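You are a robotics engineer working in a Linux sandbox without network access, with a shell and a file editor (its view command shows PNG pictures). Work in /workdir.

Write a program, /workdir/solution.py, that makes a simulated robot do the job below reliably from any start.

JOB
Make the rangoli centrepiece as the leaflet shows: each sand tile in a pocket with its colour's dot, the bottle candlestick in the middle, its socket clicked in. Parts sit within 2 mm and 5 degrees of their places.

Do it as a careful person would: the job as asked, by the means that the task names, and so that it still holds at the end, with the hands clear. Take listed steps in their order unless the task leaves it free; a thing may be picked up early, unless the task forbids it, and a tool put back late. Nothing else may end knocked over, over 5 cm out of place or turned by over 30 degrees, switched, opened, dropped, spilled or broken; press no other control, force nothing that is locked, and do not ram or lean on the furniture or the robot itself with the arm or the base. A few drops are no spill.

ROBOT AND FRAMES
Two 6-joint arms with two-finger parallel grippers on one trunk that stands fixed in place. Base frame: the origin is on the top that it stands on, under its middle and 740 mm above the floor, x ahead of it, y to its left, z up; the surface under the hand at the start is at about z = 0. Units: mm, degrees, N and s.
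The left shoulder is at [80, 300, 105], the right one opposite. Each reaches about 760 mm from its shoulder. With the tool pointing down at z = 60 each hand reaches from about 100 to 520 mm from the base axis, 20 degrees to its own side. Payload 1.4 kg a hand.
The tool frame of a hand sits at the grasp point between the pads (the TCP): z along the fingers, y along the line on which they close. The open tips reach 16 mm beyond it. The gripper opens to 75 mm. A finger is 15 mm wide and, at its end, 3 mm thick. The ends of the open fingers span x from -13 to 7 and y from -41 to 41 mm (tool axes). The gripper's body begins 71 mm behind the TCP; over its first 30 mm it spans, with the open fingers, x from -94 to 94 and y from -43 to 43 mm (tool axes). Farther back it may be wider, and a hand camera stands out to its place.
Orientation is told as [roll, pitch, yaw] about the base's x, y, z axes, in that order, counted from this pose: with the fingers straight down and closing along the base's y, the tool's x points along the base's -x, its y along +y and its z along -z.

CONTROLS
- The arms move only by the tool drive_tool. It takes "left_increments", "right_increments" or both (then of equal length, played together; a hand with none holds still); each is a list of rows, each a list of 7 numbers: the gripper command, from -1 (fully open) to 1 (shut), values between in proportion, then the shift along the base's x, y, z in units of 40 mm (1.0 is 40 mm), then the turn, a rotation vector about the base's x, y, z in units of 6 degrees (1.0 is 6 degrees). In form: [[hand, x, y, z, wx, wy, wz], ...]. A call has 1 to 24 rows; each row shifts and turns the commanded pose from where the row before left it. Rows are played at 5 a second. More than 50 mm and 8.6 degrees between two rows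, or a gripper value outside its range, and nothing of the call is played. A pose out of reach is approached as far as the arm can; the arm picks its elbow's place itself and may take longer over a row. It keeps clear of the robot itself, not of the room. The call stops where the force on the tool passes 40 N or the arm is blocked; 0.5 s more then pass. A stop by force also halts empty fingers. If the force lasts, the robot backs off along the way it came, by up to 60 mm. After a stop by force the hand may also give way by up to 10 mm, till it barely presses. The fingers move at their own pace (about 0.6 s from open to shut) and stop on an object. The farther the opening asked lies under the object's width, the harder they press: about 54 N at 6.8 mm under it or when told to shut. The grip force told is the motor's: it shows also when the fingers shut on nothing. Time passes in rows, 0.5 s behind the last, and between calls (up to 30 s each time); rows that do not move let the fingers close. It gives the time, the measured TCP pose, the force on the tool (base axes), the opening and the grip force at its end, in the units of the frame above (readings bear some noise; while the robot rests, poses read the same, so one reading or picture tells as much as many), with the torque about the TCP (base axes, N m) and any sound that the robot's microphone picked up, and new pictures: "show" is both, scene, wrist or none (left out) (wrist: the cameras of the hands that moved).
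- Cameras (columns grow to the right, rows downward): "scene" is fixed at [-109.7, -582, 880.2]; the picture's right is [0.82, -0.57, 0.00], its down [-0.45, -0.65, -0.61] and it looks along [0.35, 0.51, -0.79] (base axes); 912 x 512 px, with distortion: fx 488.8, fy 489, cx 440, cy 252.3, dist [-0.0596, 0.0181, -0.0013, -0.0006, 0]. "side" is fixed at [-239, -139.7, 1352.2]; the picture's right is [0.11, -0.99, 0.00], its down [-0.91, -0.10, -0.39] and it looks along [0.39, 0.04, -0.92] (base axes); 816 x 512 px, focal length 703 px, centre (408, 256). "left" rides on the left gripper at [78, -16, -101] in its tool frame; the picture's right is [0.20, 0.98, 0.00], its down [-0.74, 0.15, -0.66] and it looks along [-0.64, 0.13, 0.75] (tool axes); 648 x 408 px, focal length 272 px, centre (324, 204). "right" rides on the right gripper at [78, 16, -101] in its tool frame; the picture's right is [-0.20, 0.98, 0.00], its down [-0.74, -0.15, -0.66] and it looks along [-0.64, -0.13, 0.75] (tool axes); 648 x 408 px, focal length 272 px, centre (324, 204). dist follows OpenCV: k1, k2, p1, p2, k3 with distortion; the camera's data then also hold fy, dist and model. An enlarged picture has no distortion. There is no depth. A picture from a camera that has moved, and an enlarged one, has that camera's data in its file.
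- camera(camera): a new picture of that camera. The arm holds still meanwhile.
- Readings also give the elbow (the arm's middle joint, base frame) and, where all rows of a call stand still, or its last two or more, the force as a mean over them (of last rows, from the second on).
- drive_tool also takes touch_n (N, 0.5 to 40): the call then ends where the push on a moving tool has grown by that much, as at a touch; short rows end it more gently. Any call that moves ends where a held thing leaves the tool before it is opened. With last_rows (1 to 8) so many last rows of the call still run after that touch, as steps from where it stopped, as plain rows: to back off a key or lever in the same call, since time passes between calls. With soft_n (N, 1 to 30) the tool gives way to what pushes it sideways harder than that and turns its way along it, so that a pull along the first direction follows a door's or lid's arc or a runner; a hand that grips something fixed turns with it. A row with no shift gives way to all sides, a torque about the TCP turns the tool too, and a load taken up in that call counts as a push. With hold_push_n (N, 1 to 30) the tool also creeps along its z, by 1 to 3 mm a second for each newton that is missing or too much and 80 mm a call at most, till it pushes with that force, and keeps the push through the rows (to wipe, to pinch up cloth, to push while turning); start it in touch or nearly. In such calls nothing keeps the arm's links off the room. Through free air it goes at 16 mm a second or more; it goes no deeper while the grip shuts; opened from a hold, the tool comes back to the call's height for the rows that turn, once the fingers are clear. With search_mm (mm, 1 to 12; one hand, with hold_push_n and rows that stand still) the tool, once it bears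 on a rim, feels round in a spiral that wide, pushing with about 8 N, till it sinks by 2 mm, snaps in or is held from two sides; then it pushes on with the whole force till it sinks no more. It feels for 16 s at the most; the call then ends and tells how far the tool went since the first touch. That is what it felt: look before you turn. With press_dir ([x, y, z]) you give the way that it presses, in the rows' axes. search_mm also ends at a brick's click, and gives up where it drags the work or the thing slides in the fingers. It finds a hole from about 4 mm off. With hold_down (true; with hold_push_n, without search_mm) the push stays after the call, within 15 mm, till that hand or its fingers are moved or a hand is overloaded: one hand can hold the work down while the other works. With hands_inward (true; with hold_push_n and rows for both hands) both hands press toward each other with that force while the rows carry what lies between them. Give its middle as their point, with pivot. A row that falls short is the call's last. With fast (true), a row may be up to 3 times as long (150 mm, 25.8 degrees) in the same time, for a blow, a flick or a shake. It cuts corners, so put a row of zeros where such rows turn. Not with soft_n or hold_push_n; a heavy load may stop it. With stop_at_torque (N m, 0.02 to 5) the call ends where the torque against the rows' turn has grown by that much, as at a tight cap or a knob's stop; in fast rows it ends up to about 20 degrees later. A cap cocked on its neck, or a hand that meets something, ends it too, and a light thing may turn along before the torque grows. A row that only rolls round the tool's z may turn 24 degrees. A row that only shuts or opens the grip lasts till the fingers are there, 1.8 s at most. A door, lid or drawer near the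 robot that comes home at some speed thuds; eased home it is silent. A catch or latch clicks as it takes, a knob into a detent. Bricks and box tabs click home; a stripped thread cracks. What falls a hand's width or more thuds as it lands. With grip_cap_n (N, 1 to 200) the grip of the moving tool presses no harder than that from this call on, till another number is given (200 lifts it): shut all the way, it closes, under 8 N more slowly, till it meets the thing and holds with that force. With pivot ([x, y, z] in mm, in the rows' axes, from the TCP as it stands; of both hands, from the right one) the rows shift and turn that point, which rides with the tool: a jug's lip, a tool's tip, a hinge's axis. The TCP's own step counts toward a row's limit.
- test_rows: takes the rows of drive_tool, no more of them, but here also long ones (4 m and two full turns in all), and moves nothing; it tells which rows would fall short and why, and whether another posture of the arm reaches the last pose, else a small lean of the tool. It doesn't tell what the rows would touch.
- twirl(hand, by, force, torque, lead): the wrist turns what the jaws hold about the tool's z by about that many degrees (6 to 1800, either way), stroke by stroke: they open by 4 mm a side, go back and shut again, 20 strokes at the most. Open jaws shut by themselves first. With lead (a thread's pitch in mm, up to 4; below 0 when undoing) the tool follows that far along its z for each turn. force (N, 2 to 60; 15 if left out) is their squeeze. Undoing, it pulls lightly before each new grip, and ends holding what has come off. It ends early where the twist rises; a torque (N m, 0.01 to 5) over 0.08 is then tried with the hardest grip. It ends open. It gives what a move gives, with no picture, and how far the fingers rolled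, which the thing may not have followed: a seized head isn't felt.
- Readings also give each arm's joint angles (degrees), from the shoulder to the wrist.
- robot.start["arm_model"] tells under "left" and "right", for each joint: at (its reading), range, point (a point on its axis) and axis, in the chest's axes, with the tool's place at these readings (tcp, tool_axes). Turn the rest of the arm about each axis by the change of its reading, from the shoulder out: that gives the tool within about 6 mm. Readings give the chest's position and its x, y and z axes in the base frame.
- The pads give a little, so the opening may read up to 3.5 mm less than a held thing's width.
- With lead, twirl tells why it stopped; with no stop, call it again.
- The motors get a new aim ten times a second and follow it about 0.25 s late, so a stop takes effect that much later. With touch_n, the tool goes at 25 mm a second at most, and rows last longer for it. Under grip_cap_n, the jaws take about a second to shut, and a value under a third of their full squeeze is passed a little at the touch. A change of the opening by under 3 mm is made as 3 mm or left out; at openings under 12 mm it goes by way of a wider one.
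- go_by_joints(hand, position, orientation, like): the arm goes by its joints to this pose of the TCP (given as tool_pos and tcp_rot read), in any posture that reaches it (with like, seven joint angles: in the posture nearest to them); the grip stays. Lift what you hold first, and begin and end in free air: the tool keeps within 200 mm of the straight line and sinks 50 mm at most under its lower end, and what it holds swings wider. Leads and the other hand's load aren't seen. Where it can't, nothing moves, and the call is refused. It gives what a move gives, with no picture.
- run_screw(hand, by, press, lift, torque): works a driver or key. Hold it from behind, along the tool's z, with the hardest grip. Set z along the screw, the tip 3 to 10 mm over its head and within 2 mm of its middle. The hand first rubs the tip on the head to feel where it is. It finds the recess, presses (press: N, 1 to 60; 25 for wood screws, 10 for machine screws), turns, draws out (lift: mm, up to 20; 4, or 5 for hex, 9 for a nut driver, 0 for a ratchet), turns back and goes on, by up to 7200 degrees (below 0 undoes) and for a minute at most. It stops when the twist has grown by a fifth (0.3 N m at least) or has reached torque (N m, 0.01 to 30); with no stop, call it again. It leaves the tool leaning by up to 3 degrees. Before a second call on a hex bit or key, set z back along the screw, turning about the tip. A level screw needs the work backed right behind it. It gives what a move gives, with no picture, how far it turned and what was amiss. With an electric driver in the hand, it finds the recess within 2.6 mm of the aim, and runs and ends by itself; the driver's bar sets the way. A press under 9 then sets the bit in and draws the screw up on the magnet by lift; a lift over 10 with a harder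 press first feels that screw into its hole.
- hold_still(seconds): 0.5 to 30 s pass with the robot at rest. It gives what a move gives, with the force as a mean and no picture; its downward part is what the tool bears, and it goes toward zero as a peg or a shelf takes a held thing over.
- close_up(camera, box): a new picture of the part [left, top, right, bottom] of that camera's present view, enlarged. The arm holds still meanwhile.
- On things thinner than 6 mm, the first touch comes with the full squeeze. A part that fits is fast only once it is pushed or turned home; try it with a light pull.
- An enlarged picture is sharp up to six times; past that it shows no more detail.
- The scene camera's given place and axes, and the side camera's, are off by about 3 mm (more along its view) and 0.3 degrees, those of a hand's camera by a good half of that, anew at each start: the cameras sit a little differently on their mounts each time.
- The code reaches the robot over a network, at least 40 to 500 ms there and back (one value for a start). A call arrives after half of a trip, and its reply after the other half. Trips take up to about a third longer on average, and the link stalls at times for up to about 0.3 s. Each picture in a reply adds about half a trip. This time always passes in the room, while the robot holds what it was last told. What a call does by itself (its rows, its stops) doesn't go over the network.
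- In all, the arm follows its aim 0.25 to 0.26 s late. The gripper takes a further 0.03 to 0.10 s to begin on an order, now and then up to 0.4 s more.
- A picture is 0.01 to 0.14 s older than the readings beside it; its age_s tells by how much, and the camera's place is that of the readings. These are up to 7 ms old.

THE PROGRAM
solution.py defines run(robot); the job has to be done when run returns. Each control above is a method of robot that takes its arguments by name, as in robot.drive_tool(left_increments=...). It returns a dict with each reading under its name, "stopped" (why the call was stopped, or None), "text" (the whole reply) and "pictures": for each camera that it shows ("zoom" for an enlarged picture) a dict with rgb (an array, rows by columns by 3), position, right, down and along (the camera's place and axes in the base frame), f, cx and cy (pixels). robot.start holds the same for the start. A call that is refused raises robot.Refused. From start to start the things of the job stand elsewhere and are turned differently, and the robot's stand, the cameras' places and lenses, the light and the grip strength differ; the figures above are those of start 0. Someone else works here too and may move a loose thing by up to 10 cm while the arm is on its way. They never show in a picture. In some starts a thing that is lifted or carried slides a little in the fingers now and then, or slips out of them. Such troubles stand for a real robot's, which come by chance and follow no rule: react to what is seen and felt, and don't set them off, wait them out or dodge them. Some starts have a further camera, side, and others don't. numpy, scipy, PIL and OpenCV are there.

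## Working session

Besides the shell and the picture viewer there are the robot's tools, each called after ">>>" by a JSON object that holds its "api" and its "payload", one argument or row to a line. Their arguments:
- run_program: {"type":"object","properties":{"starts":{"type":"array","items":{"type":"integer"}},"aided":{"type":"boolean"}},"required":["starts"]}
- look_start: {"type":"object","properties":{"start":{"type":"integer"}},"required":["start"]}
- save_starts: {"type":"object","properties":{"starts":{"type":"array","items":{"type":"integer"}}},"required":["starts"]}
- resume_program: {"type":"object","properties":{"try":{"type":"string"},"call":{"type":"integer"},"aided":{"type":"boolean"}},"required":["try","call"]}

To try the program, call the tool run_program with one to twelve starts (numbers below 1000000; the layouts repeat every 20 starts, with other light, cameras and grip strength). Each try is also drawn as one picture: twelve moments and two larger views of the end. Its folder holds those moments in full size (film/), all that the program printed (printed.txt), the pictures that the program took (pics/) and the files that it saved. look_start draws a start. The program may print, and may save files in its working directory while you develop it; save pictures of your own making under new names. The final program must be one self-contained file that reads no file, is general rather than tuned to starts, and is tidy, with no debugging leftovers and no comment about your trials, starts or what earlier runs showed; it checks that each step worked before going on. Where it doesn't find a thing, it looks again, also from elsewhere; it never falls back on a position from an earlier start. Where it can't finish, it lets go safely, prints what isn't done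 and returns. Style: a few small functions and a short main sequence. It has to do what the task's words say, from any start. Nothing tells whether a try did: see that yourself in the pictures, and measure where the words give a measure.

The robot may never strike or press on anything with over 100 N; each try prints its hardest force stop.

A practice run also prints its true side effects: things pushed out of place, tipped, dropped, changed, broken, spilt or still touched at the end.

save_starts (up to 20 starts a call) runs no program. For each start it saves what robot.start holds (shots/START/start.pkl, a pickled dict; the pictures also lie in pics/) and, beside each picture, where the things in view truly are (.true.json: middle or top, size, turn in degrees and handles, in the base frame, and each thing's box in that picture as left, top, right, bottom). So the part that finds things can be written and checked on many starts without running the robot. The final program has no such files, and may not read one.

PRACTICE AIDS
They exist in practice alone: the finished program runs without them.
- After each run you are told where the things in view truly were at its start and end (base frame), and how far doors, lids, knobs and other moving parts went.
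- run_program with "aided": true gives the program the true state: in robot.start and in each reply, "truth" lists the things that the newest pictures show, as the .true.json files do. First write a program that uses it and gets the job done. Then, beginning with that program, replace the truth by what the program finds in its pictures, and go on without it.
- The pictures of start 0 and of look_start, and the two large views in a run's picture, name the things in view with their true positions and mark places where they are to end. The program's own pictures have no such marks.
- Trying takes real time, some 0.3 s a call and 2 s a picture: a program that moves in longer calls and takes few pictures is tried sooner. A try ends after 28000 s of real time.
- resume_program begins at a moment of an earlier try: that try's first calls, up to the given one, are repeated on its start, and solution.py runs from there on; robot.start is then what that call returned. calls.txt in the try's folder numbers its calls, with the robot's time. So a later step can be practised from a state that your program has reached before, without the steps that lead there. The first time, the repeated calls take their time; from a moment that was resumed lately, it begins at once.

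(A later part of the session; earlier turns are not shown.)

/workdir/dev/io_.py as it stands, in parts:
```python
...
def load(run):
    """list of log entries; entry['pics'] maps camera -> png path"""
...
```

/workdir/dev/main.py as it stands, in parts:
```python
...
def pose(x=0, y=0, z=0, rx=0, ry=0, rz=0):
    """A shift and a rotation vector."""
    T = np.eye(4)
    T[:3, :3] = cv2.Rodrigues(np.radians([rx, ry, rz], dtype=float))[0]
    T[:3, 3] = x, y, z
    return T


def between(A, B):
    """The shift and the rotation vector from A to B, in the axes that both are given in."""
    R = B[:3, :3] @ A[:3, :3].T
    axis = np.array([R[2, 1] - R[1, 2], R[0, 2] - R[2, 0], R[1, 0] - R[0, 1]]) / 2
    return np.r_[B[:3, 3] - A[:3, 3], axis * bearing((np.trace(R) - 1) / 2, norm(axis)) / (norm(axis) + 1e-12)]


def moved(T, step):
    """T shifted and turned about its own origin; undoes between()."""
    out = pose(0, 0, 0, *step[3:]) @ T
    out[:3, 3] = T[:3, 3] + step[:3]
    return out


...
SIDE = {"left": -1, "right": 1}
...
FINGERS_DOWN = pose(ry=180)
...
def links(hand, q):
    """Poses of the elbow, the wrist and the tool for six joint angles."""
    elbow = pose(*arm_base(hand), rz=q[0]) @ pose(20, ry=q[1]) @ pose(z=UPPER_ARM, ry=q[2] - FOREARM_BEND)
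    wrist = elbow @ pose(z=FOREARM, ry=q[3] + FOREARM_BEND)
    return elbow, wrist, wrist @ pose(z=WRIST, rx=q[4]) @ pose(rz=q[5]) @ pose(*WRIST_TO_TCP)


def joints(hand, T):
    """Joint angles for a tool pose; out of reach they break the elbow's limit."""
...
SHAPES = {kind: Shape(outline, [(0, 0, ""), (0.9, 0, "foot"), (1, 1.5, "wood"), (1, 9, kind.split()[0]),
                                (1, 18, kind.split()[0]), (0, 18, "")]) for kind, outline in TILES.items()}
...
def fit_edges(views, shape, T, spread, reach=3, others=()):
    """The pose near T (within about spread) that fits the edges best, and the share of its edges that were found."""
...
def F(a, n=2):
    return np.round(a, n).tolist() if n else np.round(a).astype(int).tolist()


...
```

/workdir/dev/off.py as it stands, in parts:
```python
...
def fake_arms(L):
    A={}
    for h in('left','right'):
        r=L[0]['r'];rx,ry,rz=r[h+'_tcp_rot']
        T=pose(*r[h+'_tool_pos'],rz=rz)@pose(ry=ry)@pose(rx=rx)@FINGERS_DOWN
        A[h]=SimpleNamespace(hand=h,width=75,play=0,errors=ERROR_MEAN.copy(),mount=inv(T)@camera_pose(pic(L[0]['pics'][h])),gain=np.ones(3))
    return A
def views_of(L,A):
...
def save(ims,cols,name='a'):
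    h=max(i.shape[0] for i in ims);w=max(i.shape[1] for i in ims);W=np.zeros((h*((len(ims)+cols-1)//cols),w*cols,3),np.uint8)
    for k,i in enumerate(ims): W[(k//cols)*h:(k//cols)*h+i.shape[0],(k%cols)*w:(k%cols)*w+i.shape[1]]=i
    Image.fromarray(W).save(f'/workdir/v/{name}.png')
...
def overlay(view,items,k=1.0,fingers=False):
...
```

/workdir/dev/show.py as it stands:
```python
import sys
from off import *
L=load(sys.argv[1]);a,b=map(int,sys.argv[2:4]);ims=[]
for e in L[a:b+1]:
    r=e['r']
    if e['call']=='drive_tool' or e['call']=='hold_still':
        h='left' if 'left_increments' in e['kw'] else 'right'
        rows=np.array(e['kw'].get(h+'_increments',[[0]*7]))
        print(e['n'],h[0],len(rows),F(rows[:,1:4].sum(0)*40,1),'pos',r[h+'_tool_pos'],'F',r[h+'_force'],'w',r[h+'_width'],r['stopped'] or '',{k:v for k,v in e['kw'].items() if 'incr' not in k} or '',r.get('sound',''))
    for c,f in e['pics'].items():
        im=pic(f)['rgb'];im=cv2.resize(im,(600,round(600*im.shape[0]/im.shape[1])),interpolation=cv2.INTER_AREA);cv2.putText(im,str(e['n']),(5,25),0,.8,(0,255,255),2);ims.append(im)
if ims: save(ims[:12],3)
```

```bash
cd /workdir; for s in 0 4 8; do echo == $s; grep -v -E "\] (cal|parts)" runs/011_start$s/notes.txt | cut -c1-170 | grep -v search | head -48; done
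```

```text
== 0
[91] MOVE bottle right [343, -361, 6] -> home [238, -96, 14] 2.5 [-11, 5, 94, 71, 1, -2] [49, 1, 96, 72, 1, 0]
[94]  at [-0.19, 0.05, -1.14, 0.13, 0.19, -3.99] 0.91
[100]  grasp [0.11, 0.38, 0.29, -0.12, -0.22, 0.07]
[101]  width 25.2
[104]  slate [1.04, -0.66, 0.27, 0.05, -0.07, -0.19]
[105]  held [-0.11, 0.77, -0.2, -0.37, 0.17, 0.92] 0.94
[111]  over [0.35, 1.03, 9.45, 0.13, -0.16, 0.14]
[112]  down [-0.1, -0.03, -1.36, 0.12, -0.02, 0.15] [1.1, 2.0, 11.1]
[116]  after [-0.84, 0.47, -0.44, -0.14, 0.14, -2.58] 0.91
[116] MOVE ring right [471, -422, 0] -> home [238, -96, 124] 5.2 [-16, 38, 78, 54, 1, -1] [49, 1, 99, 70, 1, 0]
[118] gone ring [471, -422, 0]
[118]  at [-0.86, -0.52, -0.46, 0.23, 0.43, -0.44] 0.0
[118] TROUBLE the ring is not where it was
[118] MOVE ring right [488, -481, 0] -> home [238, -96, 124] 5.2 [-23, 47, 61, 61, 3, 5] [49, 1, 99, 70, 1, 0]
[121]  at [0.77, -0.44, -0.56, 0.26, 0.55, 1.51] 0.6
[121] TROUBLE the ring is not where it was
[121] MOVE ring right [488, -482, 0] -> home [238, -96, 124] 5.3 [-23, 47, 61, 61, 1, -6] [49, 1, 99, 70, 1, 0]
[124]  at [0.43, 0.13, -0.53, 0.06, 0.45, -0.45] 0.59
[124] TROUBLE the ring is not where it was
[124] MOVE ring right [488, -481, 0] -> home [238, -96, 124] 5.4 [-23, 36, 81, 43, 4, 7] [49, -9, 109, 60, 1, 1]
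[127]  at [-0.05, -1.05, 0.03, -0.18, -0.41, 1.71] 0.67
[132]  grasp [-0.21, -0.11, 0.02, 0.0, -0.03, 0.03]
[133]  width 43.5
[137]  bottle [0.62, -1.4, -0.28, -0.34, 0.5, 0.01] 0.96
[137]  slate [0.67, -1.37, -0.28, -0.34, 0.5, 0.01]
[138]  held [-0.26, 0.14, -0.56, 0.08, -0.08, 0.35] 0.64
[140]  over [-0.08, -0.11, 43.23, -0.09, -0.11, 0.08]
[141]  down [-1.18, -0.22, -2.15, 0.1, -0.03, 0.15] [0.9, 0.9, 10.3]
[145]  after [-1.89, -0.2, -2.15, -0.58, 0.91, 1.06] 0.65
[145] MOVE socket right [221, -365, 6] -> home [238, -96, 150] 3.0 [-18, -29, 144, 48, 14, 36] [49, -7, 97, 70, 1, 0]
[148]  at [0.77, -2.25, -1.39, -0.47, -0.07, -2.0] 0.77
[151]  grasp [-0.08, -0.75, -0.24, -0.13, 0.05, -0.35]
[152]  width 24.9
[155]  bottle [0.38, -0.75, -0.68, -0.27, 0.35, 0.01] 0.91
[155]  slate [0.42, -0.72, -0.68, -0.27, 0.35, 0.01]
[156]  held [0.95, -1.37, -0.36, 0.18, 0.88, 0.65] 0.73
[160]  over [0.03, -0.02, 16.85, -0.07, -0.11, -0.22]
[162] 4, 20.1]
right_mean force: [-1.06, -0.71, 22.89]
right_torque: [-0.11, 0.13, -0.01]
right_width: 24.9
right_grip_force: 54.2
right_joint angles: [48.7, -9.5, 0.0, 104.2, 53.6, 91.1, 0.5]
right_elbow: [45.2, -317.9, 365.0]
right joints allow a turn about the tool's z of: [120.0, -120.0]
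chest position: [-0.1, -0.1, 105.0]
chest axes: [[1.0, 0.0, 0.0002], [0.0, 1.0, -0.0001], [-0.0002, 0.0001, 1.0]]
[162]  down [30.21, 35.15, -8.87, 8.17, -7.05, -0.27] [0.4, 1.4, 20.1]
== 4
[103] gone ring [384, -297, 1]
[119] gone socket [219, -408, 0]
[185] gone dish [373, -405, 3]
[192] gone white diamond [376, 326, 5]
[248] TROUBLE not found: blue diamond
[327] MOVE bottle right [524, -327, -1] -> home [251, -74, 14] 3.0 [-10, 33, 59, 70, 1, -5] [44, -6, 103, 63, 0, -5]
[331]  at [0.21, -2.78, 1.36, 0.35, 0.22, -2.65] 0.78
[334]  grasp [-0.13, 0.28, -0.13, 0.0, 0.3, -0.15]
[335]  width 25.1
[338]  slate [-48.03, 4.64, 1.06, -0.13, 0.16, 0.57]
[339]  held [-1.52, -0.04, -0.57, 0.52, -0.0, 1.37] 0.81
[344]  over [-0.28, 0.06, 8.97, -0.13, -0.02, 0.09]
[345]  down [0.96, 1.6, -1.28, 0.2, -0.22, 0.12] [-1.2, -0.9, 7.0]
[349]  after [-2.47, -0.35, -1.13, -0.69, 0.63, 0.4] 0.8
[349] MOVE ring right [407, -296, 0] -> home [251, -74, 124] 5.4 [-6, 7, 122, 33, 3, 0] [44, -7, 106, 61, 0, -5]
[352]  at [-6.36, -4.06, 9.33, -0.35, -0.59, 1.41] 0.67
[359]  grasp [0.57, -0.05, 0.14, -0.0, -0.09, 0.17]
[360]  width 44.6
[363]  bottle [-2.16, -4.87, -0.06, -0.17, 1.05, 0.0] 0.16
[363] TROUBLE the slate cannot be made out
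[521] TROUBLE not found: ring
[673] TROUBLE not found: ring
[705] gone white diamond [372, 330, 6]
[767] gone dish [376, -409, 0]
[832] TROUBLE not found: ring
[835] cpu 103.907772676
== 8
[93] MOVE bottle right [366, -506, 7] -> home [269, -222, 14] 2.9 [-32, 23, 71, 74, -1, -7] [22, -10, 106, 71, -1, -5]
[95] gone dish [288, -592, 7]
[96]  at [0.06, -1.25, -3.47, 0.04, 0.33, -5.43] 0.9
[101]  grasp [-0.02, 0.48, -0.12, 0.04, -0.16, -0.12]
[102]  width 24.8
[105]  slate [0.18, 0.31, -0.54, -0.02, -0.02, 0.03]
[106]  held [-0.24, 0.56, 0.46, -0.02, 0.2, -0.23] 0.95
[110]  over [0.19, 0.52, 8.92, -0.0, -0.02, 0.03]
[111]  down [-1.19, -0.54, -1.19, 0.05, -0.12, 0.01] [1.2, 0.7, 14.8]
[115]  after [-0.68, -0.46, -0.3, -0.07, 0.17, -2.7] 0.89
[117] MOVE ring right [250, -461, 6] -> home [269, -222, 124] 5.1 [-40, -1, 127, 42, 4, 19] [22, -10, 108, 69, -1, -5]
[120]  at [-0.15, 0.82, -0.85, 0.71, 0.35, 0.65] 0.62
[120] TROUBLE the ring is not where it was
[120] MOVE ring right [250, -460, 6] -> home [269, -222, 124] 5.1 [-40, -1, 128, 41, 4, 18] [22, -10, 108, 69, -1, -5]
[123]  at [-0.21, -0.21, -0.34, 0.67, 0.42, 1.24] 0.62
[123] TROUBLE the ring is not where it was
[123] MOVE ring right [250, -460, 6] -> home [269, -222, 124] 5.1 [-40, -1, 128, 41, 3, 17] [22, -10, 108, 69, -1, -5]
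[126]  at [-0.34, -0.15, -0.36, 0.63, 0.41, 1.11] 0.62
[126] TROUBLE the ring is not where it was
[126] MOVE ring right [249, -460, 6] -> home [269, -222, 124] 5.1 [-40, -1, 128, 41, 3, 17] [22, -10, 108, 69, -1, -5]
[129]  at [-0.03, -0.02, -0.33, 0.59, 0.45, 1.55] 0.63
[129] TROUBLE the ring is not where it was
[132] cpu 35.88987476
```

```bash
cd /workdir/dev; grep "\] cal" ../runs/011_start*/notes.txt | cut -c13-150; grep -v -E "\] (cal|parts)" ../runs/011_start0/notes.txt | cut -c1-150 | tail -n +49 | head -14; python show.py 011_start0 153 169 | cut -c1-200; python - <<'E'
from io_ import *
L=load('011_start0');print(L[162]['r']['text'][:900]);print(L[162]['r'].keys())
E
```

```text
start0/notes.txt:[64] cal 18 [237.8, -95.97, 20.0, 0.0, 0.0, 3.65] [0.87, 0.83, 1.48, 0.19, 0.46, 0.27]
start0/notes.txt:[91] cal 28 [237.51, -96.11, 20.0, 0.0, 0.0, 3.64] [0.92, 0.74, 1.75, 0.19, 0.46, 0.28]
start12/notes.txt:[66] cal 15 [268.83, -106.82, 20.0, 0.0, 0.0, -1.06] [0.99, 0.52, 0.47, 0.24, 0.17, 0.31]
start12/notes.txt:[94] cal 25 [269.25, -106.81, 20.0, 0.0, 0.0, -1.03] [1.47, 0.94, 0.51, 0.24, 0.23, 0.3]
start17/notes.txt:[65] cal 18 [234.0, 88.1, 20.0, 0.0, 0.0, 55.98] [0.86, 1.11, 1.65, 0.18, 0.3, 0.23]
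start17/notes.txt:[91] cal 28 [233.52, 87.62, 20.0, 0.0, 0.0, 55.98] [2.04, 1.98, 8.99, 1.36, 0.33, 0.31]
start4/notes.txt:[64] cal 17 [267.26, -98.79, 20.0, 0.0, 0.0, 4.63] [0.71, 0.38, 1.49, 0.15, 0.44, 0.14]
start4/notes.txt:[91] cal 27 [251.37, -74.22, 20.0, 0.0, 0.0, 11.48] [51.34, 7.85, 4.84, 0.29, 0.95, 0.81]
start7/notes.txt:[65] cal 15 [333.36, -220.22, 20.0, 0.0, 0.0, 1.85] [1.03, 4.78, 1.49, 0.27, 0.33, 1.13]
start7/notes.txt:[92] cal 25 [333.14, -220.67, 20.0, 0.0, 0.0, 1.76] [3.07, 9.88, 2.05, 0.38, 0.31, 2.74]
start8/notes.txt:[66] cal 18 [268.33, -220.98, 20.0, 0.0, 0.0, 55.44] [0.74, 0.67, 0.74, 0.27, 0.18, 0.18]
start8/notes.txt:[93] cal 28 [268.59, -222.1, 20.0, 0.0, 0.0, 55.33] [0.98, 0.91, 0.88, 0.24, 0.19, 0.19]
[166]  after [-1.31, 0.63, 2.16, -0.25, -0.16, -0.13] 0.78
[166] MOVE dish right [223, -480, 6] -> home [238, -96, 167] 6.1 [-50, -10, 136, 37, -10, -36] [49, -8, 97, 70, 1, 0]
[169]  at [-1.34, 0.44, 2.21, -0.0, 0.03, 2.25] 0.61
[169] TROUBLE the dish is not where it was
[169] MOVE dish right [224, -480, 6] -> home [238, -96, 167] 6.1 [-49, -11, 137, 35, -7, -25] [49, -8, 97, 70, 1, 0]
[172]  at [-1.28, 1.09, 1.9, 0.48, 1.41, -0.99] 0.57
[172] TROUBLE the dish is not where it was
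[172] MOVE dish right [224, -480, 6] -> home [238, -96, 167] 6.1 [-49, -10, 137, 36, -8, -28] [49, -8, 97, 70, 1, 0]
[175]  at [-1.71, 1.58, 2.43, 0.05, -0.23, 2.27] 0.59
[175] TROUBLE the dish is not where it was
[175] MOVE dish right [224, -480, 6] -> home [238, -96, 167] 6.1 [-49, -10, 137, 36, -8, -29] [49, -8, 97, 70, 1, 0]
[178]  at [-1.88, 1.25, 1.84, 0.04, -0.26, 2.74] 0.6
[178] TROUBLE the dish is not where it was
[181] cpu 40.675722982
153 r 5 [0.0, 0.0, 18.0] pos [222.6, -368.9, 59.7] F [-1.0, 0.4, -1.5] w 24.9   
154 r 19 [20.2, 272.1, 149.0] pos [241.4, -96.4, 208.1] F [-0.2, -2.1, -2.6] w 24.9   
157 r 2 [2.1, 0.9, -0.1] pos [244.1, -95.4, 208.8] F [-1.6, -1.5, -2.4] w 24.9   
158 r 2 [-0.1, -0.5, -5.8] pos [244.0, -95.7, 203.0] F [0.4, 0.1, 1.2] w 24.9   
159 r 2 [-0.4, 0.2, 0.0] pos [243.4, -96.6, 202.7] F [1.7, 2.0, 1.6] w 24.9   
160 r 2 [0.3, 0.6, 0.2] pos [243.4, -95.4, 202.9] F [-2.3, -2.6, -4.0] w 24.9   
161 r 10 [0.0, 0.0, -21.9] pos [244.0, -94.7, 186.5] F [-2.5, -2.0, 15.7] w 24.9   
162 r 12 [0.0, 0.0, 0.0] pos [269.8, -65.6, 177.0] F [0.4, 1.4, 20.1] w 24.9  {'hold_push_n': 30, 'press_dir': [0, 0, -1]} 
163 r 2 [0.0, 0.0, 3.0] pos [270.5, -65.0, 179.7] F [-0.1, 0.8, 17.1] w 24.9   
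164 r 2 [0.0, 0.0, 0.0] pos [245.3, -92.2, 160.1] F [1.1, 1.5, 1.4] w 40.0   
165 r 4 [-8.2, -9.7, 32.6] pos [235.5, -103.0, 192.4] F [0.7, 0.4, -1.1] w 40.0   
167 r 22 [-28.7, -376.1, -133.7] pos [207.9, -479.9, 58.8] F [-1.3, 2.1, -1.8] w 69.0   
time_s: 327.0
left_tool_pos: [135.4, 375.1, 218.6]
left_tcp_rot: [0.1, -39.9, 44.8]
left_force: [0.4, 0.2, 0.7]
left_mean force: [-0.03, -0.02, 0.17]
left_torque: [0.04, 0.04, 0.02]
left_width: 75.1
left_grip_force: 0.1
left_joint angles: [-44.2, -54.9, 0.0, 114.9, 80.1, 90.5, 0.5]
left_elbow: [-80.1, 163.1, 257.1]
right_tool_pos: [269.8, -65.6, 177.0]
right_tcp_rot: [-0.8, -31.7, 48.1]
right_force: [0.4, 1.4, 20.1]
right_mean force: [-1.06, -0.71, 22.89]
right_torque: [-0.11, 0.13, -0.01]
right_width: 24.9
right_grip_force: 54.2
right_joint angles: [48.7, -9.5, 0.0, 104.2, 53.6, 91.1, 0.5]
right_elbow: [45.2, -317.9, 365.0]
right joints allow a turn about the tool's z of: [120.0, -120.0]
chest position: [-0.1, -0.1, 105.0]
chest axes: [[1.0, 0.0, 0.0002], [0.0, 1.0, -0.0001], [-0.0002, 0.0001, 1.0]]
dict_keys(['stopped', 'text', 'time_s', 'left_tool_pos', 'left_tcp_rot', 'left_force', 'left_mean force', 'left_torque', 'left_width', 'left_grip_force', 'left_joint angles', 'left_elbow', 'right_tool_pos', 'right_tcp_rot', 'right_force', 'right_mean force', 'right_torque', 'right_width', 'right_grip_force', 'right_joint angles', 'right_elbow', "right joints allow a turn about the tool's z of", 'chest position', 'chest axes', 'cams'])
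```

View /workdir/v/a.png

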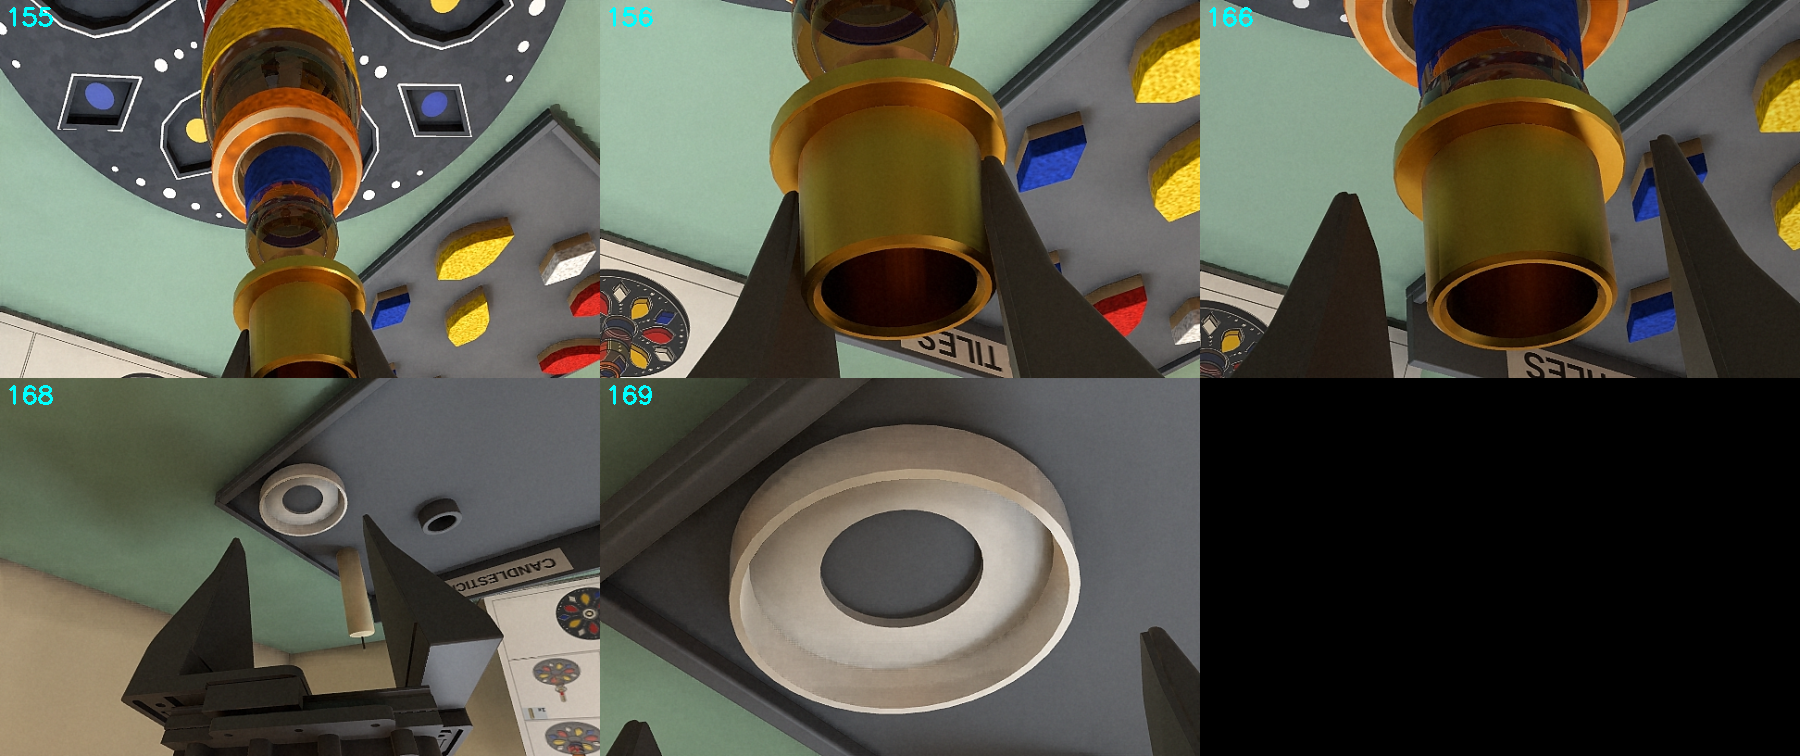

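```bash
cd /workdir; for s in 7 17; do grep -A9 "MOVE socket" runs/011_start$s/notes.txt | cut -c1-130 | grep -v ^right; grep -A1 -E "down \[" runs/011_start$s/notes.txt | tail -2 | cut -c1-130; done; grep -h -o -E '"sound[^,]*,' runs/011_start*/log.jsonl | sort | uniq -c; grep -h -o -i -E '[^"\\]{0,60}(click|thud|heard)[^"\\]{0,60}' runs/01[01]_start*/log.jsonl | sort | uniq -c
```

```text
[143] MOVE socket right [384, -458, 6] -> home [333, -221, 150] 3.0 [-26, 14, 109, 41, 7, 16] [15, -4, 95, 72, 1, -2]
[146]  at [2.67, -3.33, -0.72, -0.35, -0.16, -4.01] 0.78
[151]  grasp [-0.27, -0.1, -0.41, -0.11, 0.17, -0.18]
[152]  width 32.3
[152] TROUBLE the fingers missed the socket
[154] search ['socket'] [76, -708, 0]
[156] search ['socket'] [532, -504, 0]
[158] search ['socket'] [520, 114, 0]
[161] search ['socket'] [522, 28, 0]
[164] search ['socket'] [518, 198, 0]
--
[226] MOVE socket right [382, -458, 6] -> home [333, -221, 150] 3.1 [-25, 14, 109, 42, 9, 20] [15, -4, 95, 72, 1, -2]
[229]  at [2.77, -3.12, 0.13, -0.49, -0.17, -3.13] 0.79
[236]  grasp [-0.63, -0.17, -0.86, -0.08, 0.07, -0.24]
[237]  width 24.1
[240]  bottle [1.16, -0.83, -0.42, 0.04, 0.53, 0.02] 0.87
[240]  slate [1.21, -0.84, -0.42, 0.04, 0.53, 0.02]
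[241]  held [1.67, 1.27, -0.83, -1.6, 0.96, -0.51] 0.76
[247]  over [-0.41, -0.05, 16.98, 0.14, -0.07, -0.16]
[249] .6, 18.9]
[249]  down [46.73, 14.44, -8.12, 3.73, -10.66, -0.34] [2.3, 0.6, 18.9]
[253]  after [-1.68, 0.45, 2.37, -0.09, 0.09, 1.48] 0.8
[139] MOVE socket left [247, -196, 5] -> home [234, 88, 150] 4.7 [-68, 43, 64, 46, 2, 5] [-49, -14, 104, 64, -1, 0]
[145]  at [0.56, 0.25, -0.24, 0.27, 0.43, -2.52] 0.64
[145] TROUBLE the socket is not where it was
[145] search ['socket'] [247, -196, 5]
[149] search ['socket'] [332, -153, 5]
[151] MOVE socket left [245, -196, 6] -> home [234, 88, 150] 3.9 [-68, 55, 41, 65, 1, 5] [-49, -7, 96, 72, 0, 0]
[156] gone dish [193, -259, 7]
[157]  at [1.73, -0.14, -0.87, -0.16, 0.04, -0.02] 0.7
[162]  grasp [0.68, 0.13, -0.25, 0.11, 0.08, 0.06]
[163]  width 24.2
[166]  bottle [-0.43, 0.3, -0.62, 0.18, 0.44, -0.03] 0.65
[166]  slate [-0.39, 0.29, -0.62, 0.18, 0.44, -0.03]
[167]  held [-0.18, 0.05, -0.65, 0.59, 0.13, -1.1] 0.65
[173]  over [0.29, -0.06, 17.2, -0.37, -0.02, 0.2]
[175] .06]
[175]  down [2.83, -3.74, -4.93, -2.33, -1.36, 0.14] [-3.4, 2.5, 30.7]
[179]  after [0.55, 0.4, 1.81, 0.12, -0.19, -0.97] 0.71
      4 heard
      3 nheard: snap
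      1 nheard: thud
      1 thud
```

```bash
cd /workdir/dev; cat > t15.py <<'E'
from off import *
for s in (0,7,17,4):
    L=load(f'011_start{s}')
    for e in L:
        if 'heard' in e['r']:
            h='left' if 'left_increments' in e['kw'] else 'right';p=L[e['n']-1]['r']
            print(s,e['n'],e['r']['heard'],{k:v for k,v in e['kw'].items() if 'incr' not in k},e['r'][h+'_force'],e['r'][h+'_tool_pos'],e['r']['stopped'])
def rd(r,h):
    a,b,c=r[h+'_tcp_rot'];return pose(*r[h+'_tool_pos'],rz=c)@pose(ry=b)@pose(rx=a)@FINGERS_DOWN
def jac(h,q):
    T=links(h,q)[2];return np.array([between(T,links(h,q+d*.01)[2])*100 for d in np.eye(6)]).T
for run in ('010_start0','011_start17'):
  L=load(run)
  for h in SIDE:
    cmd=rd(L[0]['r'],h);X=[];Y=[];prev=None
    for e in L[1:]:
        if h+'_increments' not in e['kw']: continue
        if 'hold_push_n' in e['kw']: break
        rows=np.array(e['kw'][h+'_increments'])
        for row in rows: cmd=moved(cmd,row[1:]*[40,40,40,6,6,6])
        r=e['r'];q=joints(h,rd(r,h));J=jac(h,q)
        W=np.r_[np.array(r[h+'_force'])/1000*57.3,r[h+'_torque']];tau=J.T@W;dq=joints(h,cmd)-q
        if prev is not None and norm(rows[:,1:4].sum(0))*40<25 and norm(rows[:,4:].sum(0))*6<2: X.append(dq-prev[0]);Y.append(tau-prev[1])
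        prev=dq,tau
    X,Y=np.array(X),np.array(Y)
    if len(X)>5:
        k=(X*Y).sum(0)/(X*X).sum(0);print(run,h,len(X),'K Nm/deg',k,'rel res',(Y-k*X).std(0)/Y.std(0),'dq sd',X.std(0))
E
python t15.py
```

```text
0 161 snap {} [-2.5, -2.0, 15.7] [244.0, -94.7, 186.5] None
7 248 snap {} [-1.6, 1.1, 17.0] [331.5, -232.4, 180.3] None
17 174 snap {} [-1.1, 0.8, 20.0] [235.4, 100.5, 185.8] None
4 364 thud {} [0.1, 1.3, 1.5] [263.8, -107.3, 194.7] None
010_start0 left 134 K Nm/deg [ 0.21 -3.63 -0.95  0.26 -0.11  0.02] rel res [1.   0.87 0.98 1.   0.99 1.  ] dq sd [0.1  0.22 0.36 0.41 0.19 0.15]
010_start0 right 34 K Nm/deg [-0.11 -4.   -1.89  0.66  0.27 -0.29] rel res [1.   0.8  0.96 0.98 0.98 0.94] dq sd [0.13 0.22 0.29 0.37 0.13 0.23]
011_start17 left 15 K Nm/deg [ 1.6  -1.61 -0.66  0.26 -0.06  0.15] rel res [0.88 0.93 0.98 1.   0.99 0.98] dq sd [0.1  0.34 0.6  0.34 0.1  0.07]
011_start17 right 32 K Nm/deg [ 0.14 -1.55  0.74 -0.43 -0.15  0.09] rel res [0.99 0.89 0.98 0.99 0.94 0.92] dq sd [0.3  0.29 0.39 0.27 0.29 0.26]
```

```bash
cd /workdir/dev; cat >> off.py <<'E'
def replay(run):
    """views of a run with the calibration that it used"""
    import pickle
    L=load(run);A=fake_arms(L);fs=sorted(glob.glob(f'/workdir/runs/{run}/bench*.pkl'),key=lambda f:int(f.split('bench')[-1][:-4]))
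    b=pickle.load(open(fs[0],'rb'))
    for a in b.arms: A[a.hand].errors=a.errors
    b.fixed=b.fixed.astype(np.float32)
    return L,views_of(L,A),b
E
cat > t16.py <<'E'
from off import *
L,V,b=replay('011_start0');L8,V8,b8=replay('011_start8');L7,V7,b7=replay('011_start7')
ims=[]
for v,k,T in [(V[127],'ring',pose(488,-482,0)),(V[138],'ring',None),(V[145],'ring',pose(237,-96,122)),(V8[120],'ring',pose(250,-460,5)),(V[148],'socket',pose(222,-367,5)),(V7[146],'socket',pose(387,-461,5))]:
    if T is None: T=pose(238,-96,172)
    T,s=fit_edges([v],SHAPES[k],T,[4,4,3,1,1,1],6);print(k,F(T[:3,3],1),s,v.rgb.shape)
    ims.append(overlay(v,[(SHAPES[k],T)],620/v.rgb.shape[1]))
save(ims,3)
E
python t16.py
```

```text
ring [488.5, -481.9, -0.2] 0.6776556776556777 (408, 648, 3)
ring [237.5, -97.0, 174.2] 0.6265560165975104 (408, 648, 3)
ring [237.0, -97.3, 121.7] 0.4963235294117647 (408, 648, 3)
ring [249.8, -459.9, 5.4] 0.6187050359712231 (408, 648, 3)
socket [221.5, -367.0, 4.9] 0.7781954887218046 (408, 648, 3)
socket [385.8, -462.5, 5.6] 0.7865168539325843 (408, 648, 3)
```

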